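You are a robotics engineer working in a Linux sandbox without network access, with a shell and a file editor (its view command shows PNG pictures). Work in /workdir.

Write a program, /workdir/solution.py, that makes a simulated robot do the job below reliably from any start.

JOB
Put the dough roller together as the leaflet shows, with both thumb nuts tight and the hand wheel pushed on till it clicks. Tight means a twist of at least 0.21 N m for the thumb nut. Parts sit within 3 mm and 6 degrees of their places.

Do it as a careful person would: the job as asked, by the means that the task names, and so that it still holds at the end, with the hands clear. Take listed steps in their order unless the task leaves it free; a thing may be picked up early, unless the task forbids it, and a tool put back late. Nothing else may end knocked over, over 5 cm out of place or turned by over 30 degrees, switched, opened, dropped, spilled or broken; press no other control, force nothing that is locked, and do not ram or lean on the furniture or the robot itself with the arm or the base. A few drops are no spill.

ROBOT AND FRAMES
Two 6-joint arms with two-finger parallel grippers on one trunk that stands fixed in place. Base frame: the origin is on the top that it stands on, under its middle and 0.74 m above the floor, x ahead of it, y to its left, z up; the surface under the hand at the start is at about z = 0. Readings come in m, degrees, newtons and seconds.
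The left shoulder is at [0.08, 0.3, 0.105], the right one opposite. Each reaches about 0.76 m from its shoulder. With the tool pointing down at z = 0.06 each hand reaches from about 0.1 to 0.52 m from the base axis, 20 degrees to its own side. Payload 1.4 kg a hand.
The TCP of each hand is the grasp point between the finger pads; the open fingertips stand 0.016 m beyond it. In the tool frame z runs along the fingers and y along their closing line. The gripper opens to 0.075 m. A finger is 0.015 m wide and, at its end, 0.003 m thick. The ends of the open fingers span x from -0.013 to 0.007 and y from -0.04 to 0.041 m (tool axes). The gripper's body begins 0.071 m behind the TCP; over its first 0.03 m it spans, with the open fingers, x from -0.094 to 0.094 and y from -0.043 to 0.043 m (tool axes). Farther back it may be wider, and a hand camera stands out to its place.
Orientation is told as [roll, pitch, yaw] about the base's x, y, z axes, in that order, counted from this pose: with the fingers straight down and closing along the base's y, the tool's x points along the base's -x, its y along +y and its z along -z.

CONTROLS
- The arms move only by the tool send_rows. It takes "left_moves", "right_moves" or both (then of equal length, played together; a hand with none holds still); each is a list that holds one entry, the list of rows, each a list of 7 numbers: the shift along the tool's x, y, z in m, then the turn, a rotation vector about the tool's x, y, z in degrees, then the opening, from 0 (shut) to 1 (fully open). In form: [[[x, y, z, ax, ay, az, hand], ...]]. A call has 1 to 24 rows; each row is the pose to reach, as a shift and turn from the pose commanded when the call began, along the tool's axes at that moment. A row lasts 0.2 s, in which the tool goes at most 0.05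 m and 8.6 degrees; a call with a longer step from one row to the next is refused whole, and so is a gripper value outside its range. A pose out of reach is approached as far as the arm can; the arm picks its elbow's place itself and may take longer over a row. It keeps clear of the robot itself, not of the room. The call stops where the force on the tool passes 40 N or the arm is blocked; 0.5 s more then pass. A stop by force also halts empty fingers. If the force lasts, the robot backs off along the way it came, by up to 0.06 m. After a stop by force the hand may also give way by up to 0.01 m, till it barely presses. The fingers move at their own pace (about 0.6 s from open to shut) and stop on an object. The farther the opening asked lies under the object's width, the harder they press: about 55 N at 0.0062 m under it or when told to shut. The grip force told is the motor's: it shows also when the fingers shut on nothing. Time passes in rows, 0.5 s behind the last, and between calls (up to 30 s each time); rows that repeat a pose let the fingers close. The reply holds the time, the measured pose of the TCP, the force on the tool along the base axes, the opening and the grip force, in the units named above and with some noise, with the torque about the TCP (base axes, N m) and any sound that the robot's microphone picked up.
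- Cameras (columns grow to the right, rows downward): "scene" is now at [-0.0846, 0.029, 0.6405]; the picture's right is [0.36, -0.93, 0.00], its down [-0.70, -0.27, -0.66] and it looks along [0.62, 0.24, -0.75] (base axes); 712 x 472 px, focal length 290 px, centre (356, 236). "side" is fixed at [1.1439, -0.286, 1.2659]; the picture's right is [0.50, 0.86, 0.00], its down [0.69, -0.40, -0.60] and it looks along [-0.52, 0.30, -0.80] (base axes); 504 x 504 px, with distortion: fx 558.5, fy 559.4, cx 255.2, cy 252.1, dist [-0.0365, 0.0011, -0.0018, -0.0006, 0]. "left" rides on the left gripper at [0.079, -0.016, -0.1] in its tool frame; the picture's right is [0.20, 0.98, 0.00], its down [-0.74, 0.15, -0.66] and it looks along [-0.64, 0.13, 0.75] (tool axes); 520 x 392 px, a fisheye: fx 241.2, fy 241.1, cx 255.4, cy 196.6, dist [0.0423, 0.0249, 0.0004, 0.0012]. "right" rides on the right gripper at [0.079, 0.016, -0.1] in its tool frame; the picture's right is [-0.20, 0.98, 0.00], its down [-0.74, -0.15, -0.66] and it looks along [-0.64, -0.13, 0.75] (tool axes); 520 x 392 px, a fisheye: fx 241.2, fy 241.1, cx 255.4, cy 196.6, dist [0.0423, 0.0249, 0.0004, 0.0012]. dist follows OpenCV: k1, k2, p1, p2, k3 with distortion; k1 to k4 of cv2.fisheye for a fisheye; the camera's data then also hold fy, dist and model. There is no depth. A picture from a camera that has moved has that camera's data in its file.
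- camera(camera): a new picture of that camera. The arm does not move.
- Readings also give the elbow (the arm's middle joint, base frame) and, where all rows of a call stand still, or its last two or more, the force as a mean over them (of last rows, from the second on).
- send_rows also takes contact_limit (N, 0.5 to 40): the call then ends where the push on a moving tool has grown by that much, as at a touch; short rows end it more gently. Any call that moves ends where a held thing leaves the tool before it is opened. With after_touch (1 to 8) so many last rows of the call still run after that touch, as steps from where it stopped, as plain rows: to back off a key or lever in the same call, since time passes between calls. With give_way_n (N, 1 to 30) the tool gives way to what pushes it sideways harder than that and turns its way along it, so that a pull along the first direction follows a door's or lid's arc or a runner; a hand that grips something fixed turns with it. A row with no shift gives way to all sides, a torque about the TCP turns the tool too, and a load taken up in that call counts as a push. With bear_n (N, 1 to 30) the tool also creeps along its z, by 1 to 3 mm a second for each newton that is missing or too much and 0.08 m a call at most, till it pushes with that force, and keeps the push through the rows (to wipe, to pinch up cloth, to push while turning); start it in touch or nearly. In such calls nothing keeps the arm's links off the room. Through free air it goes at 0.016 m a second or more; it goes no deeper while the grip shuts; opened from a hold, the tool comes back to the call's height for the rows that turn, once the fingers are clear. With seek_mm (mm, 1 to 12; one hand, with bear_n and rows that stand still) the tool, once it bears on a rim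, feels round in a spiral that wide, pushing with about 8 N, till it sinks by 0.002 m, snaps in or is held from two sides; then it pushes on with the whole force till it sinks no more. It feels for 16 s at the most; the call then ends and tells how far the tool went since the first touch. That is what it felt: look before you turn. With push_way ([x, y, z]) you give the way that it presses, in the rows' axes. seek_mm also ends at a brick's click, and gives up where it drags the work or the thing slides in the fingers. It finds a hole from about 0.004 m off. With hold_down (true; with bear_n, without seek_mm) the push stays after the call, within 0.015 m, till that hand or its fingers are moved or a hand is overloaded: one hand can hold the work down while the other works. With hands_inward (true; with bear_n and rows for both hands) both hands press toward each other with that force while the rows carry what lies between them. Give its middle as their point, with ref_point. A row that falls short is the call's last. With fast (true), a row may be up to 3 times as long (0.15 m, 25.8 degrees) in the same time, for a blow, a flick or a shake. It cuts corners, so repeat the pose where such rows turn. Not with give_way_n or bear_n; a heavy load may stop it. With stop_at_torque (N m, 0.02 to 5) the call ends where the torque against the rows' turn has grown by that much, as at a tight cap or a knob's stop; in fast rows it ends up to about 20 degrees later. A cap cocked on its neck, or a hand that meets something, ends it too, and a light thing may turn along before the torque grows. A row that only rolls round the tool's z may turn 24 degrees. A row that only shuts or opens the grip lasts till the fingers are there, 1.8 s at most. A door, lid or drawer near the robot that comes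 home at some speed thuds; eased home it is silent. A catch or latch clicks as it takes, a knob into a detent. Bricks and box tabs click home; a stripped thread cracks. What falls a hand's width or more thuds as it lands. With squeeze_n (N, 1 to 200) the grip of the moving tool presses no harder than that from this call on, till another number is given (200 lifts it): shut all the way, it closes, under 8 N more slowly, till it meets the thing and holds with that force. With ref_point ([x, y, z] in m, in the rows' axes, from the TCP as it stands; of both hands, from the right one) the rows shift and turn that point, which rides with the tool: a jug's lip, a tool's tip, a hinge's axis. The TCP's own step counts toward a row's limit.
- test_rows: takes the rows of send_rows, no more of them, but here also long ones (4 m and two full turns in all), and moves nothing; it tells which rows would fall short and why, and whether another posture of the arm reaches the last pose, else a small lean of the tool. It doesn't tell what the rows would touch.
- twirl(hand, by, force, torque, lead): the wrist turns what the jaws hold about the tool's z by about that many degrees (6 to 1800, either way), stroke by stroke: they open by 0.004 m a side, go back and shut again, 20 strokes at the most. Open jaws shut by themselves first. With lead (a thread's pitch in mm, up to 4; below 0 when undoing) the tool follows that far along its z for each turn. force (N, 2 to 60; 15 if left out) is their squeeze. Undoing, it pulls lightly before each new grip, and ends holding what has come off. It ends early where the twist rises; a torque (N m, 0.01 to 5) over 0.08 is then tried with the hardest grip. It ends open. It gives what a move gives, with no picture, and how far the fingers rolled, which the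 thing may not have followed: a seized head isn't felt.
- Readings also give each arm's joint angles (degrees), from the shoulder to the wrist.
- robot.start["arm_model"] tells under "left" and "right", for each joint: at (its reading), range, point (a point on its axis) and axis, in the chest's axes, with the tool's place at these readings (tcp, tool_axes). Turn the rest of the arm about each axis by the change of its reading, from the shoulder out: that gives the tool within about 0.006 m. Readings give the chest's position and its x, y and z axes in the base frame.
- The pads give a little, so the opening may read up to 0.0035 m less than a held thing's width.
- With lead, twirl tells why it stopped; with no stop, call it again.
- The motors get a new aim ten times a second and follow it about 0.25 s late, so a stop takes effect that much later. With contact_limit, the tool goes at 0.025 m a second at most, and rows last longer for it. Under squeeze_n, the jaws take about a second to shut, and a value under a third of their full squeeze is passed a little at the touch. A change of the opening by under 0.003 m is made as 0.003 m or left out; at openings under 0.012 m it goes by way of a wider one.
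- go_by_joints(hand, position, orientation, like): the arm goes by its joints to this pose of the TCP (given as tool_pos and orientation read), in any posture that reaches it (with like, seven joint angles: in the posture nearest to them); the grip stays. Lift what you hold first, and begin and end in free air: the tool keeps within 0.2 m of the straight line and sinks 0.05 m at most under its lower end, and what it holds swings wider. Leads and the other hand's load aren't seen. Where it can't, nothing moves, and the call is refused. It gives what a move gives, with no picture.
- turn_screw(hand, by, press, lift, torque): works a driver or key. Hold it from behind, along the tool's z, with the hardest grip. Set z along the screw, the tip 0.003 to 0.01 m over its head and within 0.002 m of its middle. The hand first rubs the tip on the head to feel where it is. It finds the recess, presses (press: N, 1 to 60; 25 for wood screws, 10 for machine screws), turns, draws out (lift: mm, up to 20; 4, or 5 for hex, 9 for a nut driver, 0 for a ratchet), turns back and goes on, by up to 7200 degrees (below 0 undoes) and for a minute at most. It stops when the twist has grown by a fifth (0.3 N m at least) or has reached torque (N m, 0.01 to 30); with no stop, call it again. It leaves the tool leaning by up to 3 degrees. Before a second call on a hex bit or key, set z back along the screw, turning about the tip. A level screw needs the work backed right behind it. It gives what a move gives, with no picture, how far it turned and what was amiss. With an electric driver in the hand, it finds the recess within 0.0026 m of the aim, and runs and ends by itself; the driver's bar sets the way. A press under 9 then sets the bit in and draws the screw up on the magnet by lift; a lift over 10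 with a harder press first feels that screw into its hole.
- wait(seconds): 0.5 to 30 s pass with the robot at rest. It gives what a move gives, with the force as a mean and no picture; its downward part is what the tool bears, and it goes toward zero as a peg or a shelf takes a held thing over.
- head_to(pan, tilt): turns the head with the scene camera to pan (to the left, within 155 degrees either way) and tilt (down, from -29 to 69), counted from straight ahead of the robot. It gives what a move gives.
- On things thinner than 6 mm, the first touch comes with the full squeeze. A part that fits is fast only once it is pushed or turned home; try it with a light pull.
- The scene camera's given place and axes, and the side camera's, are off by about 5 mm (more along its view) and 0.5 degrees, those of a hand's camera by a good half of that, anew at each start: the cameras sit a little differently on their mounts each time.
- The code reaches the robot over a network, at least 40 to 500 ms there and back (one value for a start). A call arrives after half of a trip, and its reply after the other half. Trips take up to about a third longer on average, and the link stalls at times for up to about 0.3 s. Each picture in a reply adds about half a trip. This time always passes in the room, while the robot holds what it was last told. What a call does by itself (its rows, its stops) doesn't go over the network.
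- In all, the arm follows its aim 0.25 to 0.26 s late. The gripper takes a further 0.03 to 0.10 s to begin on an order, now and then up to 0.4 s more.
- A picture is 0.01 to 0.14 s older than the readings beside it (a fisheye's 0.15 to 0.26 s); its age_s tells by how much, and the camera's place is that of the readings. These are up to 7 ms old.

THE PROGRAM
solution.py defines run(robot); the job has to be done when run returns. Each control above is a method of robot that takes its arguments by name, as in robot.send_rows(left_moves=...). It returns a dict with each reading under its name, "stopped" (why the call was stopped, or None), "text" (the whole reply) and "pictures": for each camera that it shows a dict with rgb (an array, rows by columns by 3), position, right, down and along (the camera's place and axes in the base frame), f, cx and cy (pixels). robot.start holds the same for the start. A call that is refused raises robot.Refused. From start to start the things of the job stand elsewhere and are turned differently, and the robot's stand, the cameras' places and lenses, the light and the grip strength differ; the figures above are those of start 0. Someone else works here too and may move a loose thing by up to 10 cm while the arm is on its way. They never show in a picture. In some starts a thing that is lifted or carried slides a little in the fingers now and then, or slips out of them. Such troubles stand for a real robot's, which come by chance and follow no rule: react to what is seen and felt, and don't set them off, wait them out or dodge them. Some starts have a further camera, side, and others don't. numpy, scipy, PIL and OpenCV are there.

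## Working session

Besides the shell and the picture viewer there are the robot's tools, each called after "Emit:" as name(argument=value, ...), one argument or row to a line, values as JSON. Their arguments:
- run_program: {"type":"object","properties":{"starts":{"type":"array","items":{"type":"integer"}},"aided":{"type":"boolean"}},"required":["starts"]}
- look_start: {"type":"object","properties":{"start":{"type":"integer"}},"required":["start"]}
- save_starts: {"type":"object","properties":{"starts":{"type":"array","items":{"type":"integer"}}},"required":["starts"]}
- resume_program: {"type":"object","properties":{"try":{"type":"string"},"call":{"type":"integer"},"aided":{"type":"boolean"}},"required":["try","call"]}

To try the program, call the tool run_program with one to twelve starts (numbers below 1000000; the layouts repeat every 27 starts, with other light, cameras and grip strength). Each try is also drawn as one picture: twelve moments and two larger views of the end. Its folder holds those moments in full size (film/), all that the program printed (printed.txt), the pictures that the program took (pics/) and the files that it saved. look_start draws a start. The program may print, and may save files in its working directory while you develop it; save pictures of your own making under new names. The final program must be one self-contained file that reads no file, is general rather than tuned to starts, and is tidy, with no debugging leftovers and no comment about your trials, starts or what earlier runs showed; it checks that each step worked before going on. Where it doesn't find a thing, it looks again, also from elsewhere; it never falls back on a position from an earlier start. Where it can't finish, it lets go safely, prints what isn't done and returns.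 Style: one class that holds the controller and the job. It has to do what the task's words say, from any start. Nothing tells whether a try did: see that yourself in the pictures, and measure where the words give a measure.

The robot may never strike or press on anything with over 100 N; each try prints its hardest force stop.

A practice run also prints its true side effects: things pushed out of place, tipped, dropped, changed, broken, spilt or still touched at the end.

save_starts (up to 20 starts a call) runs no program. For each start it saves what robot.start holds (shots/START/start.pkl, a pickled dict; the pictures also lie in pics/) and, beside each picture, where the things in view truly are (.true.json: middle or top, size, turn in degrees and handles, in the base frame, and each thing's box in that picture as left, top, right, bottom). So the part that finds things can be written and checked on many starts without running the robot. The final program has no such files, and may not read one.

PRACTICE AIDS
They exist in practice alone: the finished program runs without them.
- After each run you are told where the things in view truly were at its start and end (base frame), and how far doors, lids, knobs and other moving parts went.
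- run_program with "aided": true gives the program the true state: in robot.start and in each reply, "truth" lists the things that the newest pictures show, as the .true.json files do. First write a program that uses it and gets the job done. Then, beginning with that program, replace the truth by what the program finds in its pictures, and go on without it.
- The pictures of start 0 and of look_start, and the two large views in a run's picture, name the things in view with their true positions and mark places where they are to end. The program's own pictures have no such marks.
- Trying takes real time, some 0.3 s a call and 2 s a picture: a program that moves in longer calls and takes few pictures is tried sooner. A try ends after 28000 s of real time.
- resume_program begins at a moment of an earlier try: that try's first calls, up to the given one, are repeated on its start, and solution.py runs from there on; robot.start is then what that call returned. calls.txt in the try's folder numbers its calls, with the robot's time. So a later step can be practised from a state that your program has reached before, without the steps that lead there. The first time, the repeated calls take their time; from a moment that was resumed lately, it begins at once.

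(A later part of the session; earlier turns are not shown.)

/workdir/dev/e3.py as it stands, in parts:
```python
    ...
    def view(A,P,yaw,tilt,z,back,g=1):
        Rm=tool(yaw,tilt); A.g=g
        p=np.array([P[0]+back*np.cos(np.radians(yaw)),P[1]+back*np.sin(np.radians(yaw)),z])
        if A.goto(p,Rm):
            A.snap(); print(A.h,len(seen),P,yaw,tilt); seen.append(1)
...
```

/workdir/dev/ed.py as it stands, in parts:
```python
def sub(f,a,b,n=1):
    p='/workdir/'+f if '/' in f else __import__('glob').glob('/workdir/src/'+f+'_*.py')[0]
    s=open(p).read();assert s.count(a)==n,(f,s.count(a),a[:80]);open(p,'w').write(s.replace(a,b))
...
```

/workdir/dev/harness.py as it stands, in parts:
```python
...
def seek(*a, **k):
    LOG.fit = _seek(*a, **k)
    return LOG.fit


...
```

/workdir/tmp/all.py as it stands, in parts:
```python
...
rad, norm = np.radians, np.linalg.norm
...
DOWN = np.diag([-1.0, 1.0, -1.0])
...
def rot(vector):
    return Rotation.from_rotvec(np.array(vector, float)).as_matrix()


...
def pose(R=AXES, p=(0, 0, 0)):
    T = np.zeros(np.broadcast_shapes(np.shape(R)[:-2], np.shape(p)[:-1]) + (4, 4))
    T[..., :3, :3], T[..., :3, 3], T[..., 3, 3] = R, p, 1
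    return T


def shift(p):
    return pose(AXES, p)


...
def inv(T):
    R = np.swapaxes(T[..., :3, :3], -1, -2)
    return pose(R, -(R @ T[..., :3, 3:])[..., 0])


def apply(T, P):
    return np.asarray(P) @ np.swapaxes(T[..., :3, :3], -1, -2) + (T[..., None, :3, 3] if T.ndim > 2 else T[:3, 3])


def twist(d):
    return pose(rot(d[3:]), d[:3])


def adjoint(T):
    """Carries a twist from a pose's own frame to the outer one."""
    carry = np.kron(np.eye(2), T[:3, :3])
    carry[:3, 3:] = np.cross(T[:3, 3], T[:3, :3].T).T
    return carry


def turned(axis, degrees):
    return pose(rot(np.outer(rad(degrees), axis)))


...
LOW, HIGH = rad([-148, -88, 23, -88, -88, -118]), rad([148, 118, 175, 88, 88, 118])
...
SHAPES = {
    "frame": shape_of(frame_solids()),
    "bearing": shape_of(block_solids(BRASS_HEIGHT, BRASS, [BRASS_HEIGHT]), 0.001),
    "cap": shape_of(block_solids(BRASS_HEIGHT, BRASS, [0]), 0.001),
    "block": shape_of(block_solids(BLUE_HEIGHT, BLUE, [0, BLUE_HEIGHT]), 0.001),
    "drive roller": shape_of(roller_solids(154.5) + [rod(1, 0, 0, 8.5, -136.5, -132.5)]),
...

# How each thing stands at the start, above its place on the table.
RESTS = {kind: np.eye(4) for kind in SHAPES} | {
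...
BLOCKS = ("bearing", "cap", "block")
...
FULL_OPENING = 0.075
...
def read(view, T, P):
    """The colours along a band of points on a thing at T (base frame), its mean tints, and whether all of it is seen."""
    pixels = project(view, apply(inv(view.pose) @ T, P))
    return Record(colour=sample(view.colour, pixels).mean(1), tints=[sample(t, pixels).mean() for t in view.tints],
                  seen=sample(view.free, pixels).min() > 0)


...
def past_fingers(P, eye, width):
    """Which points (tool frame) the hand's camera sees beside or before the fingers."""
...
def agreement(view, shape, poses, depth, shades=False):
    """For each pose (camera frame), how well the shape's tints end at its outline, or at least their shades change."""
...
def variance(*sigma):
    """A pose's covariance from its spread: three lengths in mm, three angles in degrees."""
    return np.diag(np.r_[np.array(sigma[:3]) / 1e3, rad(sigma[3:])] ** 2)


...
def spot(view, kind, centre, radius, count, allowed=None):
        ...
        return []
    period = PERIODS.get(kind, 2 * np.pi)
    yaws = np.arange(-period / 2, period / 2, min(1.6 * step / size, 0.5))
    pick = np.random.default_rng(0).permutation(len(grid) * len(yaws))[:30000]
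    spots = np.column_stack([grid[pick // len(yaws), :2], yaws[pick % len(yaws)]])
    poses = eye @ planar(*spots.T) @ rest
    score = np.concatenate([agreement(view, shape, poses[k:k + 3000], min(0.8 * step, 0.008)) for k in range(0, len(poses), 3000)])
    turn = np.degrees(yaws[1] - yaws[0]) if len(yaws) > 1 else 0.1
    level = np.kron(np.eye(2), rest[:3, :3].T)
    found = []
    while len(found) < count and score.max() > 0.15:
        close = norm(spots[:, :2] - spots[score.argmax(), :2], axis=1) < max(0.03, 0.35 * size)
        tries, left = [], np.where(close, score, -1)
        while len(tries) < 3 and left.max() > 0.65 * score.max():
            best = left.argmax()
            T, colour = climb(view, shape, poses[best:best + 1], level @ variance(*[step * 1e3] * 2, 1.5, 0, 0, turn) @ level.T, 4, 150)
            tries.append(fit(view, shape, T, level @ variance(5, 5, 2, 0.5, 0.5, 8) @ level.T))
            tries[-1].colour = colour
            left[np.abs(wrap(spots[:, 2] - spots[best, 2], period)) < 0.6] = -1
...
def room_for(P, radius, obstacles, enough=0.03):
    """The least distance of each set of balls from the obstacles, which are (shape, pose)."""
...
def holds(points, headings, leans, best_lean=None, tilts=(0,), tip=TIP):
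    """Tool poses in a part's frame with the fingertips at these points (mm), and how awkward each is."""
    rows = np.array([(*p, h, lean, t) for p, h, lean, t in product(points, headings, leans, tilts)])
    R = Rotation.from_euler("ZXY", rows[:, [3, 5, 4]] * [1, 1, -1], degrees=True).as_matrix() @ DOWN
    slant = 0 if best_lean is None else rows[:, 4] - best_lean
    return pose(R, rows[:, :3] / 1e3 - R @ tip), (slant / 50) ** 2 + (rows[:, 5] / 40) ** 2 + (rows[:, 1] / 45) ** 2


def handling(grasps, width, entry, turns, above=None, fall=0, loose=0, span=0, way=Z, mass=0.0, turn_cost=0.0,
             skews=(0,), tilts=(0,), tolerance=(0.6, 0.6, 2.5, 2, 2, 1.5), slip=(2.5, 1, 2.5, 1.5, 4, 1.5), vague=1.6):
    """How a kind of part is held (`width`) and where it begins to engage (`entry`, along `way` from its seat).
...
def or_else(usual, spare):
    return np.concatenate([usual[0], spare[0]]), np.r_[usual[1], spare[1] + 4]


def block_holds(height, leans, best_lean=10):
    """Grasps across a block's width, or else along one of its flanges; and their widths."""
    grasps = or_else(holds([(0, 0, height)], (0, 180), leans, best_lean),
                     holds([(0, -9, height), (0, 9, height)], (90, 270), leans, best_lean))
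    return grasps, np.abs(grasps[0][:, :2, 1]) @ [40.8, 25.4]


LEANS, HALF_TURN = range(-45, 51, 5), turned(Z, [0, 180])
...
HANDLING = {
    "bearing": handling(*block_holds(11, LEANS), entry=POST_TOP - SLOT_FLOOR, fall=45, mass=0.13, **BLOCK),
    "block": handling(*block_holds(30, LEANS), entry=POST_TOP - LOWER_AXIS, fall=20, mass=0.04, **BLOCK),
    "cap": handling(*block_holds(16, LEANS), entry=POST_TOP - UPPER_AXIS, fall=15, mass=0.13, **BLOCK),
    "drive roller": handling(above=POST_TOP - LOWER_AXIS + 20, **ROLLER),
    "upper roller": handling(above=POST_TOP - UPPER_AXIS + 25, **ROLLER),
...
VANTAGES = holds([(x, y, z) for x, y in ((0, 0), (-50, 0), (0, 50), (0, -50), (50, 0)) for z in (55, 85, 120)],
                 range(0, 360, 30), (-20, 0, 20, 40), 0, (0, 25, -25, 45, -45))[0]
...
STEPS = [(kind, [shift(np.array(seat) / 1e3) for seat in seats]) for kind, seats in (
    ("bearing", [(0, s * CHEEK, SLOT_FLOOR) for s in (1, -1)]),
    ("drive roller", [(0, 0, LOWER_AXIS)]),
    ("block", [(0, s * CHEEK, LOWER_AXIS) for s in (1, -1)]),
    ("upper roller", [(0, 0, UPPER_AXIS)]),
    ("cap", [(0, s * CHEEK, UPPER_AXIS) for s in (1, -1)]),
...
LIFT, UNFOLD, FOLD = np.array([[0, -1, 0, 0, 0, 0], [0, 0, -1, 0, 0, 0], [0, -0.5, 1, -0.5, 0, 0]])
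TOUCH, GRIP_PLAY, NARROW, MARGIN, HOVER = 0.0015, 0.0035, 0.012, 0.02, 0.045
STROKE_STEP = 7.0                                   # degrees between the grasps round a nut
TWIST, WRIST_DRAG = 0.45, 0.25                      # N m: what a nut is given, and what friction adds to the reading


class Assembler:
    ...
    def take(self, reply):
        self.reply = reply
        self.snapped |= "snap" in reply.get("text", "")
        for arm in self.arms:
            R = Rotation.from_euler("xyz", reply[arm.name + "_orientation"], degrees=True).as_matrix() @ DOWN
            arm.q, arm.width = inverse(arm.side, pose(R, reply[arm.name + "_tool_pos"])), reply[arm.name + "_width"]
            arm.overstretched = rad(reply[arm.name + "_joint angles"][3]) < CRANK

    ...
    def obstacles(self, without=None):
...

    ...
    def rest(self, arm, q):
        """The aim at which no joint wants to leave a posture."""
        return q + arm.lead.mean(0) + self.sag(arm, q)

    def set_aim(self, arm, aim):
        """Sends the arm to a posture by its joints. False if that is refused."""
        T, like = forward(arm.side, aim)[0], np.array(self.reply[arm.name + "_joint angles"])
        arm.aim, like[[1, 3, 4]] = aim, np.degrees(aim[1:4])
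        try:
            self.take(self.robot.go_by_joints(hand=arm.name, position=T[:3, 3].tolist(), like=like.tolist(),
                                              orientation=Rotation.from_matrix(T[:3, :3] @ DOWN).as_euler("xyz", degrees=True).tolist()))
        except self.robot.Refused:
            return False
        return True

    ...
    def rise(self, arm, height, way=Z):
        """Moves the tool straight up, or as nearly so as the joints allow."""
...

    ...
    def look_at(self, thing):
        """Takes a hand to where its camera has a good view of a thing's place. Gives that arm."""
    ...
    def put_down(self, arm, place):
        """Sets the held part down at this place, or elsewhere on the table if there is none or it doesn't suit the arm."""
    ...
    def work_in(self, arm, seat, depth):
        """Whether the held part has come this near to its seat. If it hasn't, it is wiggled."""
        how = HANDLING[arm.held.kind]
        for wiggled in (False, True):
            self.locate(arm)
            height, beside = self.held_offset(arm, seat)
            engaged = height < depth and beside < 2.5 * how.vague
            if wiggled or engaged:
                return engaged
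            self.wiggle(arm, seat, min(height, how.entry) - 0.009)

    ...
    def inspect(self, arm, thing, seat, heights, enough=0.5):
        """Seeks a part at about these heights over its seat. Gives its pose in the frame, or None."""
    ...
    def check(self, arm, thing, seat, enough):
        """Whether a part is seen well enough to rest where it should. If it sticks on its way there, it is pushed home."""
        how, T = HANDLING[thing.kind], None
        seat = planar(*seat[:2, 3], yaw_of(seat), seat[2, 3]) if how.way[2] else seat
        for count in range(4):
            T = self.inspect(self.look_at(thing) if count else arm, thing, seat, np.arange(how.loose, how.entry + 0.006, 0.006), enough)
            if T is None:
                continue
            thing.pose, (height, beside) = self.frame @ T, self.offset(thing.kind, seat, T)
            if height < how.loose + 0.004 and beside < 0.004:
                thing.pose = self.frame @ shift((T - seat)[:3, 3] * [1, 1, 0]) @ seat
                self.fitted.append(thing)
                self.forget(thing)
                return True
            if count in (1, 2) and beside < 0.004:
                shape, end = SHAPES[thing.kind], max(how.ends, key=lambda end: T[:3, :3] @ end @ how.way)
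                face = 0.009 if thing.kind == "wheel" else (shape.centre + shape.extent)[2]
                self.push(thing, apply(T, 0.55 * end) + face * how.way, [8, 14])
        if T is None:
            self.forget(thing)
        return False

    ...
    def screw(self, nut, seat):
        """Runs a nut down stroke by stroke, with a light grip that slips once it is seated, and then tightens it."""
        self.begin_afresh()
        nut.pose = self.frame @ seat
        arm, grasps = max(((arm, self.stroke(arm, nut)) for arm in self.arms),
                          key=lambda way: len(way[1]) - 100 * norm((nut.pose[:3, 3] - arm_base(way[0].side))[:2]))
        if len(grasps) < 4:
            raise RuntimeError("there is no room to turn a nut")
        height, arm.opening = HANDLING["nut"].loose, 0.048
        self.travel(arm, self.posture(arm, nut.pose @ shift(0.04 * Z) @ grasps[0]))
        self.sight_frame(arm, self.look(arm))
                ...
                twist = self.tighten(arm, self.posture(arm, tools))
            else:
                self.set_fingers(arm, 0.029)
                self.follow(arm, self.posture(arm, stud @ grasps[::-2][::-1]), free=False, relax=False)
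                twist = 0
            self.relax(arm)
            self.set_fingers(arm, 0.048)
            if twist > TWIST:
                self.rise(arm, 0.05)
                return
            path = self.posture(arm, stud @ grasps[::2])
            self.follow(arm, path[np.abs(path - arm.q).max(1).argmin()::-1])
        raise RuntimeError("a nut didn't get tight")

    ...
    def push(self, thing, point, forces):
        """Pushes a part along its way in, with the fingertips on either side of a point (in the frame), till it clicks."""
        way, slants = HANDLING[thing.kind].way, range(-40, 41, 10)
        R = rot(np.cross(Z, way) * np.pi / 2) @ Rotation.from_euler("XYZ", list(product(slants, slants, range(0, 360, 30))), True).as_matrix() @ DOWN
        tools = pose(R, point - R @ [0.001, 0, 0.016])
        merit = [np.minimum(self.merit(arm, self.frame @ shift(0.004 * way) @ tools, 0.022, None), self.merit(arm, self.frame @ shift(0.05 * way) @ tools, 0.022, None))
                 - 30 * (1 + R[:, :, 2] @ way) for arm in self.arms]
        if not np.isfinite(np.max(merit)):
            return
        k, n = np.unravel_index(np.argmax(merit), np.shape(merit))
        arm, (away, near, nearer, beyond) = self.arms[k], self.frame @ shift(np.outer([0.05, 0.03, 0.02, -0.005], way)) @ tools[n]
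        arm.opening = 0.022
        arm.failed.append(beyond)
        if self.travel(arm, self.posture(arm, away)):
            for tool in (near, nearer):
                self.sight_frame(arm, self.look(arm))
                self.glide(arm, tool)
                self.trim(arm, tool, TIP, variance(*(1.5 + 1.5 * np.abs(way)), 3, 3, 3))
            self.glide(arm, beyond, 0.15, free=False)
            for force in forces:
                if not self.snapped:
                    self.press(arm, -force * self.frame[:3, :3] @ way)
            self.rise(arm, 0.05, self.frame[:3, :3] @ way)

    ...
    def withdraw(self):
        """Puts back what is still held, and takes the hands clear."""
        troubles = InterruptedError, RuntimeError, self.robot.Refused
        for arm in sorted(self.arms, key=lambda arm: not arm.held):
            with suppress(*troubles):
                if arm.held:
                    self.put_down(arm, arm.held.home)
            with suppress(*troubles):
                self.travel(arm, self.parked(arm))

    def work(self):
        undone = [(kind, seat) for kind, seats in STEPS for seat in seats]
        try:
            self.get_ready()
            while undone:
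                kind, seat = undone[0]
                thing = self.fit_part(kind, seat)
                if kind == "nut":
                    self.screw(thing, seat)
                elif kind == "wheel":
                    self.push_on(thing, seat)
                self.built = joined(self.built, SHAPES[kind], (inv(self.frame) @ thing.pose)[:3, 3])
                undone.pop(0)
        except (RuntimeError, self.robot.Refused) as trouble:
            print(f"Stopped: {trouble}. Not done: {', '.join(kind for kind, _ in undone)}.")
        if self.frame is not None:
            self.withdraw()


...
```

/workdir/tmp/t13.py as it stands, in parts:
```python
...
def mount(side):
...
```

```bash
cd /workdir && sed -n 262,340p src/f_control.py; sed -n 1,92p src/g_job.py; cat tmp/b7.py
```

```text
        hide_hand(view, arm.side, arm.width, arm.mount)
        view.pose, view.tints = self.tool(arm) @ arm.mount, tints_of(view)
        return view

    def look_round(self, pan, tilt):
        self.take(self.robot.head_to(pan=pan, tilt=tilt))
        return self.robot.camera(camera="scene")["pictures"]["scene"]

    def scene_view(self, picture):
        view = view_of(picture)
        for arm in self.arms:
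            hide_balls(view, self.balls(arm, arm.q, arm.width))
        view.tints = tints_of(view)
        return view

    def screens(self, arm, view, without):
        """What may hide a thing in this view, in the camera's frame."""
        eye = inv(view.pose)
        screens = [(shape, eye @ T) for shape, T in self.obstacles() if T is not without and shape is not SHAPES["leaflet"]]
        return screens + ([(SHAPES[arm.held.kind], inv(arm.mount) @ arm.held.grip)] if arm and arm.held else [])

    def sight(self, arm, view, shape, T, doubt, enough):
        """Fits a thing that stands at about T, and learns from it how far the arm's readings are off."""
        keep = np.r_[[1] * 8, [np.exp(-4 * norm(arm.q - arm.sighted) ** 2)] * 6]
        arm.doubt = np.outer(keep, keep) * arm.doubt + np.diag((1.1 - keep ** 2) * np.r_[0.03 * STEADY, PASSING] ** 2)
        arm.error, arm.sighted = keep * arm.error, arm.q
        view.pose = self.tool(arm) @ arm.mount
        steady = np.kron(np.eye(2), T[:3, :3].T) @ np.column_stack([self.motion(arm, T[:3, 3]), np.eye(6)[:, :2]])
        H = -np.hstack([steady, adjoint(inv(T) @ self.tool(arm))])
        expected, spread = inv(view.pose) @ T, H @ arm.doubt @ H.T + doubt
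        found = seek(view, shape, expected, spread, self.screens(arm, view, T))
        if found.quality < enough or found.support < 25:
            return None
        gain = arm.doubt @ H.T @ np.linalg.inv(spread)
        arm.error = arm.error + gain @ gap(np.eye(4), inv(expected) @ found.pose)
        arm.doubt = arm.doubt - gain @ (spread - np.linalg.inv(found.information + np.linalg.inv(spread))) @ gain.T
        view.pose = self.tool(arm) @ arm.mount
        return view.pose @ found.pose

    def sight_frame(self, arm, view):
        self.sight(arm, view, self.built, self.frame, variance(0.05, 0.05, 0.05, 0.01, 0.01, 0.01), 0.55)

    def sight_held(self, arm, view):
        """Finds how the held part sits in the fingers."""
        close = Record(**vars(view) | {"free": view.whole, "sees": lambda P: past_fingers(apply(arm.mount, P), arm.mount[:3, 3], arm.width)})
        others, carry = [(other, inv(view.pose) @ T) for other, T in self.obstacles()], adjoint(inv(arm.held.grip))
        found = seek(close, SHAPES[arm.held.kind], inv(arm.mount) @ arm.held.grip, carry @ HANDLING[arm.held.kind].slip @ carry.T, others)
        if found.quality > 0.53:
            arm.held.grip = arm.mount @ found.pose

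    def outlook(self, arm, tools, point, thing):
        """How steeply the hand's camera looks down on a point from each tool pose: a sine, or -1 if something is in between."""
        rays = (tools @ arm.mount)[:, :3, 3] - point
        P = apply(inv(tools), point[None])[:, 0]
        right, down, along = apply(inv(arm.mount), P).T
        clear = past_fingers(P, arm.mount[:3, 3], FULL_OPENING) & (np.abs(right) < 1.2 * along) & (np.abs(down + 0.17 * along) < 0.6 * along)
        for shape, T in self.obstacles(thing):
            clear &= ray_hits(shape, apply(inv(T), point), rays @ T[:3, :3]).min(1) > 1
        return np.where(clear, unit(rays)[:, 2], -1)

    def look_at(self, thing):
        """Takes a hand to where its camera has a good view of a thing's place. Gives that arm."""
        point = apply(thing.pose, SHAPES[thing.kind].centre) + 0.015 * Z
        tools, merits = shift(point) @ VANTAGES, []
        for arm in self.arms:
            far = norm((tools @ arm.mount)[:, :3, 3] - point, axis=1)
            outlook = 5 * self.outlook(arm, tools, point, thing) - 15 * far - 3 * likeness(tools, arm.looked)
            few = np.argsort(-outlook - self.ease(arm, tools))[:300]
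            merit = outlook[few] + self.merit(arm, tools[few], FULL_OPENING, None, -0.012)
            merits.append((merit.max(), arm, tools[few[merit.argmax()]]))
        merit, arm, tool = max(merits, key=lambda way: way[0])
        if np.isfinite(merit):
            arm.opening = FULL_OPENING
            self.travel(arm, self.posture(arm, tool))
            arm.looked.append(tool)
        return arm

    # ------------------------------------------------------------ finding the parts

    def open_table(self, P, nearest=0.07):
        """Which places may hold a further loose part."""
        free = room_for(P[:, None] * [1, 1, 0] + 0.004 * Z, 0.0, self.obstacles()) > 0
        reach = np.min([norm((P - arm_base(arm.side))[:, :2], axis=1) for arm in self.arms], 0)
        for shape, T in self.fixtures:
            if shape is SHAPES["leaflet"]:
                free &= (apply(inv(T), P)[:, 0] < 0) | (np.abs(apply(inv(T), P)[:, 1]) > 0.212)
        return free & (reach > nearest) & (reach < 0.8)

    def free_places(self):
        return self.places[self.open_table(self.places, 0.18)]

    def forget(self, thing):
        self.things = [t for t in self.things if t is not thing]

    def lose(self, thing):
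        """Forgets a part that may have fallen over."""
        self.forget(thing)
        self.upset.add(family_of(thing.kind))

    def distrust(self, thing):
        """Forgets a part that doesn't seem to be where it was seen."""
        self.forget(thing)
        self.mistaken.append((thing.kind, apply(thing.pose, SHAPES[thing.kind].centre)))

    def missing(self, family):
        return sum(len(seats) for kind, seats in STEPS if kind in family) - sum(t.kind in family for t in self.things + self.fitted)

    def identify(self, view, kind, T):
        """Whether this kind or its look-alike stands at a pose, and which way round. The kind is None if the view doesn't tell."""
        family, across = family_of(kind), np.linspace(-1, 1, 21)[:, None, None]
        if len(family) == 1 or abs(T[2, 2]) < 0.7:
            return kind, T
        if family == ROLLERS:
            gear = 0.021 * (np.sin(across) * X + np.cos(across) * Z) + 0.1385 * Y
            ends = [read(view, T @ turn, gear) for turn in HALF_TURN]
            dark = [end.tints[BLACK] - end.colour[:, 0].mean() / 200 if end.seen else -0.3 for end in ends]
            if abs(dark[0] - dark[1]) < 0.15:
                return None, T
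            T = T @ HALF_TURN[np.argmax(dark)]
            line = read(view, T, 0.013 * across * X + np.outer([-0.144, -0.148, -0.152], Y))
        else:
            T = T if T[2, 2] > 0 else T @ FLIPS[kind]
            line = read(view, T, 0.0095 * across * X + np.outer([-0.004, 0, 0.004], Y) + 0.02 * Z)
        colour, close = line.colour / (line.colour[:, 0].mean() + 25), norm((T - view.pose)[:3, 3]) < 0.25 and family != ROLLERS
        striped = norm(np.ptp(colour, axis=0)) > 0.25 and norm(np.diff(colour, 2, axis=0), axis=1).max() > 0.08 * close
        wanted = [kind for kind in family if kind in ROLLERS and self.missing([kind]) > 0]
        return family[1 - striped] if line.seen else wanted[0] if len(wanted) == 1 else None, T

    def beside_frame(self, view):
        view = Record(**vars(view) | {"free": view.free.copy()})
        for solid in SHAPES["frame"].solids[1:]:
            hide(view, apply(inv(view.pose) @ self.frame, solid.mid + solid.half * CORNERS), 1)
        return view

    def sightings(self, view, family, centre, radius):
        """Where a view shows parts of a family: pose, quality, and whether the part has fallen over or onto something."""
        standing = spot(self.beside_frame(view), family[0], centre, radius, len(family) * 2 + 2, self.open_table)
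        found = [(f.pose, f.quality, False) for f in standing if f.quality > 0.65 and f.colour > 0.5]
        if family in self.upset:
            stands = [(SHAPES[STANDS[t.kind]], t.pose) for t in self.things if t.kind in STANDS and t.home is None and not t.fallen]
            fallen = spot_fallen(view, family[0], centre, radius, self.obstacles() + stands, (self.built, self.frame))
            found += [(f.pose, f.quality - 0.05, True) for f in fallen if f.quality > 0.7 and f.colour > 0.42]
            found.sort(key=lambda sighting: -sighting[1])
        return found

    def survey(self, view, centre=np.array([0.3, 0.1, 0]), radius=0.7):
        """Adds the loose parts that this view shows and that aren't known yet."""
        for family in FAMILIES:
            shape, unclear = SHAPES[family[0]], []
            for T, quality, fallen in self.sightings(view, family, centre, radius) if self.missing(family) > 0 else ():
                sight, middle = (view.pose - T)[:3, 3], apply(T, shape.centre)
                close = norm(sight) < 0.24 and unit(sight)[2] > 0.7
                plain = close or view.fisheye and quality > 0.77
                others = [(SHAPES[t.kind], t.pose) for t in self.things + self.fitted if t.kind in family] if fallen else self.obstacles()
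                taken = room_for(middle + (0.35 if fallen or plain else 1) * (apply(T, shape.P[::10]) - middle), 0.0, others + unclear) < 0.002
                mistakes = sum(kind in family and norm(place - middle) < 0.025 for kind, place in self.mistaken)
                if self.missing(family) <= 0 or taken or mistakes >= (3 if plain else 1):
                    continue
                kind, T = self.identify(view if fallen else self.beside_frame(view), family[0], T)
                if not kind and (family == ROLLERS or quality < 0.8):
                    unclear.append((shape, T))
                    continue
                kind, sure = kind or family[0], bool(kind) and (close or not fallen and kind not in BLOCKS)
                T = T if fallen else planar(*T[:2, 3], yaw_of(T)) @ RESTS[kind]
                self.things = [t for t in self.things if t.kind != kind or kind not in ROLLERS]
                self.things.append(Record(kind=kind, pose=T, fallen=fallen, home=None, sure=sure))

    def find_leaflet(self, view):
        if all(shape is not SHAPES["leaflet"] for shape, _ in self.fixtures):
exec(open('dev/lib.py').read())
import re
print({k:round(h.entry*1e3,1) for k,h in HANDLING.items()})
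for f in sorted(glob.glob('runs/03[2-8]_start*/log.txt')+glob.glob('runs/04[5-9]*/log.txt')):
    L=open(f).read().splitlines();kind='';out=[]
    for i,l in enumerate(L):
        if '=====' in l: kind=re.search('===== (.*?) \[',l)[1]
        m=re.search(r'(let_down False at|wiggle from) \[(.*?)\]',l)
        if m and kind!='wheel':
            a=np.array(m[2].split(),float);h=HANDLING[kind];d=np.hypot(a[0],a[1])
            if a[2]<h.entry*1e3-3.5 and (d>3 or 'False' in m[1]): print(f.split('/')[1],l.split()[0],kind,m[1],a,'entry %.1f'%(h.entry*1e3))
```

```bash
cd /workdir && cat dev/ed.py && grep -n "withdraw\|def screw\|screw\|\.work\b\|def work" dev/harness.py; for f in src/*.py; do awk -v f=$f 'length>135 {print f":"NR": "length}' $f; done | wc -l; for f in src/*.py; do awk -v f=$f 'length>135 {print f":"NR": "$0}' $f; done; ls runs | tail -3; head -c 900 runs/045_start143/calls.txt
```

```text
def sub(f,a,b,n=1):
    p='/workdir/'+f if '/' in f else __import__('glob').glob('/workdir/src/'+f+'_*.py')[0]
    s=open(p).read();assert s.count(a)==n,(f,s.count(a),a[:80]);open(p,'w').write(s.replace(a,b))
def method(f,name,new):
    import re
    p=__import__('glob').glob('/workdir/src/'+f+'_*.py')[0];s=open(p).read()
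    m=re.search(r'^    def %s\(.*?(?=^    def |^    # ---|^def |\Z)'%name,s,re.S|re.M);assert m,name
    tail=m[0][len(m[0].rstrip('\n')):]
    open(p,'w').write(s[:m.start()]+(new.strip('\n')+tail if new.strip() else '')+s[m.end():])
7:LOG = Record(calls=0, depth=0, view=None, drawn=[], t0=time.time(), parts=0, A=None, extra=None, texts=[], fits=[], plays=False, screwing=False, file=open('log.txt', 'w'))
175:traced("relax", lambda A, arm: LOG.screwing and say("turned", force(A, arm), A.reply[arm.name + "_grip_force"], A.reply[arm.name + "_torque"], np.degrees(arm.aim - arm.q)))
176:traced("screw", lambda A, *a: (dump(A, "screw"), setattr(LOG, "screwing", True)), lambda A, *a: setattr(LOG, "screwing", False))
179:_fit_part, _screw, _push = Assembler.fit_part, Assembler.screw, Assembler.push_on
198:Assembler.fit_part, Assembler.screw, Assembler.push_on = d_fit_part, d_after(_screw), d_after(_push)
221:            A.work()
237:    A.work()
20
src/d_vision.py:34:     wood = np.float32(usable & (light > 4.3) & (red > 0.15) & (red < 0.75) & (yellow > 0.17) & (yellow < 1.6 * red) & (yellow > 0.8 * red))
src/d_vision.py:305:             T, colour = climb(view, shape, poses[best:best + 1], level @ variance(*[step * 1e3] * 2, 1.5, 0, 0, turn) @ level.T, 4, 150)
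src/e_hand.py:75:     return Record(grasps=grasps[0], cost=grasps[1], width=(width + np.zeros(len(grasps[0]))) / 1e3, entry=entry / 1e3, above=(above or entry + 28) / 1e3,
src/e_hand.py:115:     "wheel": handling(or_else(holds([(-29, 0, 5)], (0,), range(10, 61, 5), 25), holds([(0, -26, 29)], (-90, 90), LEANS, 0, (0, 20, -20))),
src/e_hand.py:119: PLACES, HEADINGS = np.array(list(product(np.arange(0.12, 0.5, 0.04), np.arange(-0.3, 0.7, 0.04), [0]))), turned(Z, np.arange(16) * 22.5)
src/e_hand.py:124: TIPPING = {kind: handling(*block_holds(1e3 * SHAPES[kind].centre[2], range(-180, 180, 9), None), 0, [], skews=(0, 15, -15), tilts=(0, 20, -20))
src/f_control.py:93:                                               orientation=Rotation.from_matrix(T[:3, :3] @ DOWN).as_euler("xyz", degrees=True).tolist()))
src/f_control.py:105:         if not any(self.set_aim(arm, np.clip(q + lift * (LIFT + UNFOLD), LOW + 0.01, HIGH - 0.01)) for lift in np.arange(0, 0.2, 0.02)):
src/f_control.py:306:         close = Record(**vars(view) | {"free": view.whole, "sees": lambda P: past_fingers(apply(arm.mount, P), arm.mount[:3, 3], arm.width)})
src/f_control.py:308:         found = seek(close, SHAPES[arm.held.kind], inv(arm.mount) @ arm.held.grip, carry @ HANDLING[arm.held.kind].slip @ carry.T, others)
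src/f_control.py:317:         clear = past_fingers(P, arm.mount[:3, 3], FULL_OPENING) & (np.abs(right) < 1.2 * along) & (np.abs(down + 0.17 * along) < 0.6 * along)
src/g_job.py:77:                 others = [(SHAPES[t.kind], t.pose) for t in self.things + self.fitted if t.kind in family] if fallen else self.obstacles()
src/g_job.py:78:                 taken = room_for(middle + (0.35 if fallen or plain else 1) * (apply(T, shape.P[::10]) - middle), 0.0, others + unclear) < 0.002
src/g_job.py:159:         if seen is None or thing.fallen and not thing.sure and agreement(view, shape, inv(view.pose) @ seen[None], 0.002, True)[0] < 0.25:
src/g_job.py:298:             yield shift(np.outer([0.02, 0.04, 0.065], way)), holds([1e3 * beside], range(0, 360, 30), (0, 20, 40), 0, (0, 20, -20))[0], NARROW
src/g_job.py:315:             if room_for(apply(places, SHAPES[thing.kind].P[::10]) + 0.008 * thing.fallen * Z, 0.0, self.obstacles(thing)).min() < 0.004:
src/h_work.py:197:             T = self.inspect(self.look_at(thing) if count else arm, thing, seat, np.arange(how.loose, how.entry + 0.006, 0.006), enough)
src/h_work.py:284:         R = rot(np.cross(Z, way) * np.pi / 2) @ Rotation.from_euler("XYZ", list(product(slants, slants, range(0, 360, 30))), True).as_matrix() @ DOWN
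src/h_work.py:286:         merit = [np.minimum(self.merit(arm, self.frame @ shift(0.004 * way) @ tools, 0.022, None), self.merit(arm, self.frame @ shift(0.05 * way) @ tools, 0.022, None))
src/h_work.py:415:             if norm((thing.pose - place)[:2, 3]) < 0.006 and thing.pose[2, 2] > 0.95 and self.check(self.look_at(thing), thing, seat, 0.65):
045_start150
045_start154
045_start161
1 2.1 s go_by_joints
2 4.7 s send_rows
3 5.8 s go_by_joints
4 8.5 s send_rows
5 13.2 s send_rows
6 18.8 s send_rows
7 22.5 s send_rows
8 24.3 s head_to
9 24.5 s camera
10 29.6 s head_to
11 29.8 s camera
12 37.3 s send_rows
13 42.7 s send_rows
14 44.6 s send_rows
15 46.8 s send_rows
16 48.2 s head_to
17 48.5 s camera
18 52.9 s send_rows
19 53.1 s camera
20 58.8 s send_rows
21 60.0 s send_rows
22 65.6 s send_rows
23 66.7 s send_rows
24 66.9 s camera
25 72.7 s send_rows
26 76.2 s send_rows
27 76.4 s camera
28 80.1 s send_rows
29 85.6 s send_rows
30 87.2 s send_rows
31 87.4 s camera
32 93.3 s send_rows
33 95.1 s send_rows
34 100.6 s send_rows
35 102.5 s send_rows
36 102.7 s camera
37 107.1 s send_rows
38 107.3 s camera
39 111.3 s send_rows
40 111.5 s camera
41 116.0 s send_rows
42 116.2 s camera
43 122.2 s send_rows
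44 122.4 s camera
45 128.2 s send_rows
46 129.9 s send_rows
47 130.1 s camer
```

```bash
cd /workdir && cp -r src tmp/src_pre046 && cat > tmp/e46.py <<'EOF'
exec(open('dev/ed.py').read())
sub('d','''    wood = np.float32(usable & (light > 4.3) & (red > 0.15) & (red < 0.75) & (yellow > 0.17) & (yellow < 1.6 * red) & (yellow > 0.8 * red))
''','''    wood = np.float32(usable & (light > 4.3) & (red > 0.15) & (red < 0.75)
                      & (yellow > 0.17) & (yellow < 1.6 * red) & (yellow > 0.8 * red))
''')
sub('d','''    level = np.kron(np.eye(2), rest[:3, :3].T)
    found = []
''','''    level, found = np.kron(np.eye(2), rest[:3, :3].T), []
    rough = level @ variance(*[step * 1e3] * 2, 1.5, 0, 0, turn) @ level.T
''')
sub('d','''poses[best:best + 1], level @ variance(*[step * 1e3] * 2, 1.5, 0, 0, turn) @ level.T, 4, 150)''','''poses[best:best + 1], rough, 4, 150)''')
sub('e','''    return Record(grasps=grasps[0], cost=grasps[1], width=(width + np.zeros(len(grasps[0]))) / 1e3, entry=entry / 1e3, above=(above or entry + 28) / 1e3,
                  fall=fall / 1e3, loose=loose / 1e3, ends=np.outer([-span, span], Y) / 1e3, way=way, mass=mass, turns=turns,
                  turn_cost=turn_cost + np.zeros(len(turns)), skews=list(product(skews, tilts)), tolerance=variance(*tolerance),
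                  slip=variance(*slip), vague=vague / 1e3)
''','''    return Record(grasps=grasps[0], cost=grasps[1], width=(width + np.zeros(len(grasps[0]))) / 1e3, mass=mass,
                  entry=entry / 1e3, above=(above or entry + 28) / 1e3, fall=fall / 1e3, loose=loose / 1e3, way=way,
                  ends=np.outer([-span, span], Y) / 1e3, turns=turns, turn_cost=turn_cost + np.zeros(len(turns)),
                  skews=list(product(skews, tilts)), tolerance=variance(*tolerance), slip=variance(*slip), vague=vague / 1e3)
''')
sub('e','''    "wheel": handling(or_else(holds([(-29, 0, 5)], (0,), range(10, 61, 5), 25), holds([(0, -26, 29)], (-90, 90), LEANS, 0, (0, 20, -20))),
''','''    "wheel": handling(or_else(holds([(-29, 0, 5)], (0,), range(10, 61, 5), 25),
                              holds([(0, -26, 29)], (-90, 90), LEANS, 0, (0, 20, -20))),
''')
sub('e','''PLACES, HEADINGS = np.array(list(product(np.arange(0.12, 0.5, 0.04), np.arange(-0.3, 0.7, 0.04), [0]))), turned(Z, np.arange(16) * 22.5)
VANTAGES''','''# Where and which way round a part may be laid on the table, and from where a hand may look at a place.
PLACES = np.array(list(product(np.arange(0.12, 0.5, 0.04), np.arange(-0.3, 0.7, 0.04), [0])))
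HEADINGS = turned(Z, np.arange(16) * 22.5)
VANTAGES''')
sub('e','''TIPPING = {kind: handling(*block_holds(1e3 * SHAPES[kind].centre[2], range(-180, 180, 9), None), 0, [], skews=(0, 15, -15), tilts=(0, 20, -20))
           for kind in BLOCKS}''','''TIPPING = {kind: handling(*block_holds(1e3 * SHAPES[kind].centre[2], range(-180, 180, 9), None), 0, [],
                          skews=(0, 15, -15), tilts=(0, 20, -20)) for kind in BLOCKS}''')
sub('f','''        try:
            self.take(self.robot.go_by_joints(hand=arm.name, position=T[:3, 3].tolist(), like=like.tolist(),
                                              orientation=Rotation.from_matrix(T[:3, :3] @ DOWN).as_euler("xyz", degrees=True).tolist()))
''','''        angles = Rotation.from_matrix(T[:3, :3] @ DOWN).as_euler("xyz", degrees=True).tolist()
        try:
            self.take(self.robot.go_by_joints(hand=arm.name, position=T[:3, 3].tolist(), orientation=angles, like=like.tolist()))
''')
sub('f','''        if not any(self.set_aim(arm, np.clip(q + lift * (LIFT + UNFOLD), LOW + 0.01, HIGH - 0.01)) for lift in np.arange(0, 0.2, 0.02)):
''','''        aims = np.clip(q + np.outer(np.arange(0, 0.2, 0.02), LIFT + UNFOLD), LOW + 0.01, HIGH - 0.01)
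        if not any(self.set_aim(arm, aim) for aim in aims):
''')
sub('f','''        close = Record(**vars(view) | {"free": view.whole, "sees": lambda P: past_fingers(apply(arm.mount, P), arm.mount[:3, 3], arm.width)})
        others, carry = [(other, inv(view.pose) @ T) for other, T in self.obstacles()], adjoint(inv(arm.held.grip))
        found = seek(close, SHAPES[arm.held.kind], inv(arm.mount) @ arm.held.grip, carry @ HANDLING[arm.held.kind].slip @ carry.T, others)
        if found.quality > 0.53:
            arm.held.grip = arm.mount @ found.pose
''','''        thing, close = arm.held, Record(**vars(view) | {"free": view.whole})
        close.sees = lambda P: past_fingers(apply(arm.mount, P), arm.mount[:3, 3], arm.width)
        others, carry = [(other, inv(view.pose) @ T) for other, T in self.obstacles()], adjoint(inv(thing.grip))
        found = seek(close, SHAPES[thing.kind], inv(arm.mount) @ thing.grip, carry @ HANDLING[thing.kind].slip @ carry.T, others)
        if found.quality > 0.53:
            thing.grip = arm.mount @ found.pose
''')
sub('f','''        clear = past_fingers(P, arm.mount[:3, 3], FULL_OPENING) & (np.abs(right) < 1.2 * along) & (np.abs(down + 0.17 * along) < 0.6 * along)
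''','''        clear = past_fingers(P, arm.mount[:3, 3], FULL_OPENING)
        clear &= (np.abs(right) < 1.2 * along) & (np.abs(down + 0.17 * along) < 0.6 * along)
''')
sub('g','''                others = [(SHAPES[t.kind], t.pose) for t in self.things + self.fitted if t.kind in family] if fallen else self.obstacles()
                taken = room_for(middle + (0.35 if fallen or plain else 1) * (apply(T, shape.P[::10]) - middle), 0.0, others + unclear) < 0.002
''','''                alike = [(SHAPES[t.kind], t.pose) for t in self.things + self.fitted if t.kind in family]
                core = middle + (0.35 if fallen or plain else 1) * (apply(T, shape.P[::10]) - middle)
                taken = room_for(core, 0.0, (alike if fallen else self.obstacles()) + unclear) < 0.002
''')
sub('g','''        if seen is None or thing.fallen and not thing.sure and agreement(view, shape, inv(view.pose) @ seen[None], 0.002, True)[0] < 0.25:
''','''        doubtful = thing.fallen and not thing.sure
        if seen is None or doubtful and agreement(view, shape, inv(view.pose) @ seen[None], 0.002, True)[0] < 0.25:
''')
sub('g','''            yield shift(np.outer([0.02, 0.04, 0.065], way)), holds([1e3 * beside], range(0, 360, 30), (0, 20, 40), 0, (0, 20, -20))[0], NARROW
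''','''            tools = holds([1e3 * beside], range(0, 360, 30), (0, 20, 40), 0, (0, 20, -20))[0]
            yield shift(np.outer([0.02, 0.04, 0.065], way)), tools, NARROW
''')
sub('g','''            if room_for(apply(places, SHAPES[thing.kind].P[::10]) + 0.008 * thing.fallen * Z, 0.0, self.obstacles(thing)).min() < 0.004:
''','''            P = apply(places, SHAPES[thing.kind].P[::10]) + 0.008 * thing.fallen * Z
            if room_for(P, 0.0, self.obstacles(thing)).min() < 0.004:
''')
sub('h','''        for count in range(4):
            T = self.inspect(self.look_at(thing) if count else arm, thing, seat, np.arange(how.loose, how.entry + 0.006, 0.006), enough)
''','''        heights = np.arange(how.loose, how.entry + 0.006, 0.006)
        for count in range(4):
            T = self.inspect(self.look_at(thing) if count else arm, thing, seat, heights, enough)
''')
sub('h','''        R = rot(np.cross(Z, way) * np.pi / 2) @ Rotation.from_euler("XYZ", list(product(slants, slants, range(0, 360, 30))), True).as_matrix() @ DOWN
        tools = pose(R, point - R @ [0.001, 0, 0.016])
        merit = [np.minimum(self.merit(arm, self.frame @ shift(0.004 * way) @ tools, 0.022, None), self.merit(arm, self.frame @ shift(0.05 * way) @ tools, 0.022, None))
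                 - 30 * (1 + R[:, :, 2] @ way) for arm in self.arms]
''','''        R = Rotation.from_euler("XYZ", list(product(slants, slants, range(0, 360, 30))), degrees=True).as_matrix()
        R = rot(np.cross(Z, way) * np.pi / 2) @ R @ DOWN
        tools = pose(R, point - R @ [0.001, 0, 0.016])
        merit = [np.min([self.merit(arm, self.frame @ shift(far * way) @ tools, 0.022, None) for far in (0.004, 0.05)], 0)
                 - 30 * (1 + R[:, :, 2] @ way) for arm in self.arms]
''')
sub('h','''        arm, (away, near, nearer, beyond) = self.arms[k], self.frame @ shift(np.outer([0.05, 0.03, 0.02, -0.005], way)) @ tools[n]
''','''        away, near, nearer, beyond = self.frame @ shift(np.outer([0.05, 0.03, 0.02, -0.005], way)) @ tools[n]
        arm = self.arms[k]
''')
sub('h','''            if norm((thing.pose - place)[:2, 3]) < 0.006 and thing.pose[2, 2] > 0.95 and self.check(self.look_at(thing), thing, seat, 0.65):
''','''            over_seat = norm((thing.pose - place)[:2, 3]) < 0.006 and thing.pose[2, 2] > 0.95
            if over_seat and self.check(self.look_at(thing), thing, seat, 0.65):
''')
sub('h','''beside < 2.5 * how.vague''','''beside < 0.004 + 1.5 * how.vague''')
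sub('c','''# How each thing stands at the start, above its place on the table.''','''# How each thing stands before it is handled, above its place on the table.''')
sub('h','''        troubles = InterruptedError, RuntimeError, self.robot.Refused
        for arm in sorted(self.arms, key=lambda arm: not arm.held):
            with suppress(*troubles):
                if arm.held:
                    self.put_down(arm, arm.held.home)
            with suppress(*troubles):
''','''        for arm in sorted(self.arms, key=lambda arm: not arm.held):
            with suppress(*TROUBLES, self.robot.Refused):
                if arm.held:
                    self.put_down(arm, arm.held.home)
            with suppress(*TROUBLES, self.robot.Refused):
''')
sub('h','''        undone = [(kind, seat) for kind, seats in STEPS for seat in seats]
''','''        undone, twists = [(kind, seat) for kind, seats in STEPS for seat in seats], []
''')
sub('h','''                    self.screw(thing, seat)
''','''                    twists.append(self.screw(thing, seat))
''')
sub('h','''                undone.pop(0)
        except (RuntimeError, self.robot.Refused) as trouble:
''','''                undone.pop(0)
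            print(f"Done: all parts are seated, the nuts took {twists[0]:.2f} and {twists[1]:.2f} N m, and the wheel clicked.")
        except (*TROUBLES, self.robot.Refused) as trouble:
''')
sub('h','''                self.rise(arm, 0.05)
                return
''','''                self.rise(arm, 0.05)
                return twist
''')
sub('h','''        """Runs a nut down stroke by stroke, with a light grip that slips once it is seated, and then tightens it."""
''','''        """Runs a nut down stroke by stroke, with a light grip that slips once it is seated, and tightens it. Gives the twist."""
''')
sub('f','''what friction adds to the reading
''','''what friction adds to the reading
TROUBLES = RuntimeError, InterruptedError, ValueError
''')
EOF
python3 tmp/e46.py && for f in src/*.py; do awk -v f=$f 'length>130 {print f":"NR": "$0}' $f; done; sed -n 60,110p dev/harness.py; sed -n 176,240p dev/harness.py
```

```text
src/c_models.py:85: LIES = {kind: pose(SIDES, np.outer(np.abs(SIDES[:, 2]) @ SHAPES[kind].extent, Z)) @ shift(-SHAPES[kind].centre) for kind in BLOCKS}
src/d_vision.py:138:     found = align(view, edges, nominal @ shift(shifts[contrast.argmax()]), nominal, variance(3, 3, 3, 0.2, 0.2, 0.2), (3, 2, 2, 1.5))
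src/d_vision.py:224:     pixels = np.array([project(view, apply(np.float32(poses), marks[..., :3] + way * depth * marks[..., 3:6])) for way in (-1, 1)])
src/d_vision.py:297:     score = np.concatenate([agreement(view, shape, poses[k:k + 3000], min(0.8 * step, 0.008)) for k in range(0, len(poses), 3000)])
src/d_vision.py:349:     score = np.concatenate([agreement(view, shape, part, 0.004, shades) for part in np.split(poses, 10)]) * (0.7 + 0.3 * steady[few])
src/e_hand.py:112:                       REST_PIN_TOP - REST_TOP, (turned(Y, [0, 5, -2.5, -5])[:, None] @ HALF_TURN).reshape(-1, 4, 4), above=29, fall=9,
src/f_control.py:18:         self.arms = [Record(name=name, side=side, held=None, failed=[], looked=[], opening=FULL_OPENING, lead=np.array([-PLAY, PLAY]),
src/f_control.py:68:             rooms += [room_at_bases(P, -0.02), (norm(P[..., None, ::3, :] - links[..., :3], axis=-1) - links[..., 3]).min((-1, -2))]
src/f_control.py:156:             arm.lead = np.clip(arm.lead + miss * [1 + (way < 0), 1 + (way > 0)], [-2.6 * PLAY, 0.1 * PLAY], [-0.1 * PLAY, 2.6 * PLAY])
src/f_control.py:208:                 via = [q + random.uniform(5, 35) * rad(up + random.normal(size=6) * [0.3, 0.2, 0.5, 0.7, 0.5, 0.7]) for q, up in ups]
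src/g_job.py:29:         return sum(len(seats) for kind, seats in STEPS if kind in family) - sum(t.kind in family for t in self.things + self.fitted)
src/g_job.py:32:         """Whether this kind or its look-alike stands at a pose, and which way round. The kind is None if the view doesn't tell."""
src/g_job.py:63:             stands = [(SHAPES[STANDS[t.kind]], t.pose) for t in self.things if t.kind in STANDS and t.home is None and not t.fallen]
src/g_job.py:192:             tools = tips @ pose(rot(rad(skew) * up) @ rot(rad(tilt) * np.cross(up, how.grasps[:, :3, 1]))) @ inv(tips) @ how.grasps
src/h_work.py:340:         on_table = [T[:2, 3] for shape, T in self.obstacles() if shape is not SHAPES["tin"]] + [arm_base(side)[:2] for side in (1, -1)]
            after(self, out, memo, *a, **k)
        return out
    setattr(Assembler, name, g)


def dump(A, tag):
    kinds = {id(s): k for k, s in SHAPES.items()}
    d = {k: v for k, v in vars(A).items() if k not in ("robot", "reply", "fixtures", "get_ready", "built")}
    d["fixtures"] = [(kinds.get(id(s)) or s, T) for s, T in A.fixtures]
    pickle.dump((LOG.calls, d, LOG.extra), open("s%04d_%s.pkl" % (LOG.calls, tag.replace(" ", "")), "wb"))


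_fit = fit
def fit(*a, **k):
    LOG.fit = _fit(*a, **k)
    LOG.fits = LOG.fits[-30:] + [LOG.fit]
    return LOG.fit


_seek = seek
def seek(*a, **k):
    LOG.fit = _seek(*a, **k)
    return LOG.fit


def force(A, arm):
    return "F %s w %.1f" % (np.round(A.reply[arm.name + "_ft_force"], 0), arm.width * 1e3)


def a_sight(A, out, memo, arm, view, shape, T, doubt, enough):
    kind = next((k for k, s in SHAPES.items() if s is shape), "built")
    say("sight", arm.name, kind, "q %.2f n %d" % (LOG.fit.quality, LOG.fit.support), None if out is None else gap(T, out) * MMDEG,
        "err", np.degrees(arm.error[:6]), arm.error[6:8] * 1e3, arm.error[8:] * MMDEG)
    overlay(view, shape, inv(view.pose) @ (T if out is None else out), 2 * (out is None))


def a_held(A, out, memo, arm, view):
    say("held", "q %.2f n %d" % (LOG.fit.quality, LOG.fit.support), gap(memo, arm.held.grip) * MMDEG)
    overlay(Record(**vars(view) | {"free": view.whole}), SHAPES[arm.held.kind], inv(arm.mount) @ arm.held.grip, 1)


DATA, DOWN4 = [], pose(DOWN)
def a_play(A, out, memo, arm, *a, **k):
    DATA.append((LOG.calls, arm.side, arm.held and arm.held.kind, arm.held and arm.held.grip, memo, arm.q, arm.aim, A.reply[arm.name + "_ft_force"], A.reply[arm.name + "_torque"]))
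    if LOG.plays:
        say("step", "yaw %.1f" % np.degrees(yaw_of(A.tool(arm) @ DOWN4)), force(A, arm), A.reply[arm.name + "_grip_force"], A.reply[arm.name + "_torque"], np.degrees(arm.aim - arm.q))
traced("play", lambda A, arm, *a, **k: arm.q, a_play)


def a_follow(A, out, memo, arm, path, *a, **k):
    if VERBOSE:
traced("screw", lambda A, *a: (dump(A, "screw"), setattr(LOG, "screwing", True)), lambda A, *a: setattr(LOG, "screwing", False))
traced("push_on", lambda A, *a: dump(A, "push"))

_fit_part, _screw, _push = Assembler.fit_part, Assembler.screw, Assembler.push_on
SEEN = {}
def d_fit_part(A, kind, seat):
    n = SEEN[kind] = SEEN.get(kind, -1) + 1
    done = [t for t in A.fitted if t.kind == kind]
    if n < len(done):
        return done[n]
    if A.only is None or kind.split()[0] in A.only:
        return _fit_part(A, kind, seat)
    return Record(pose=shift(-5 * Z), done=True)
def d_after(f):
    def g(A, thing, seat):
        global TWIST
        if thing is not None and not getattr(thing, "done", False):
            if A.only and "strip" in A.only and SEEN["nut"] == 1:
                TWIST = 1.2
            f(A, thing, seat)
            thing.done = True
    return g
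Assembler.fit_part, Assembler.screw, Assembler.push_on = d_fit_part, d_after(_screw), d_after(_push)


def run(robot):
    A = LOG.A = Assembler(Counted(robot))
    A.only = None
    if ONLY and "left_tool_pos" in robot.start:
        here = np.r_[robot.start["left_tool_pos"], robot.start["right_tool_pos"]]
        key = min(ONLY, key=lambda k: norm(here - k))
        A.only = ONLY[key] if norm(here - key) < 0.002 else None
        say("only", A.only)
    try:
        if RESUME:
            LOG.calls, d, extra = pickle.loads(base64.b64decode(RESUME))
            d["fixtures"] = [(SHAPES[s] if isinstance(s, str) else s, T) for s, T in d["fixtures"]]
            vars(A).update(d)
            A.get_ready = lambda: None
            if "left_tool_pos" in robot.start:
                A.take(robot.start)
            else:
                A.take(A.robot.wait(seconds=0.5))
            script(A, extra)
        else:
            A.work()
    except KeyboardInterrupt:
        say("dev stop")
    except Exception:
        traceback.print_exc(file=__import__("sys").stdout)
    LOG.extra = None
    dump(A, "end")
    pickle.dump(DATA, open("data.pkl", "wb"))
    say("END fitted", len(A.fitted), "clock", A.reply["clock"], "real %.0f" % (time.time() - LOG.t0))


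def script(A, extra):
    if extra:
        arm = next(a for a in A.arms if a.name == extra[0])
        thing = arm.held
        A.put_in(arm, extra[1]) and A.check(arm, thing, extra[1], 0.55)
    A.work()
```

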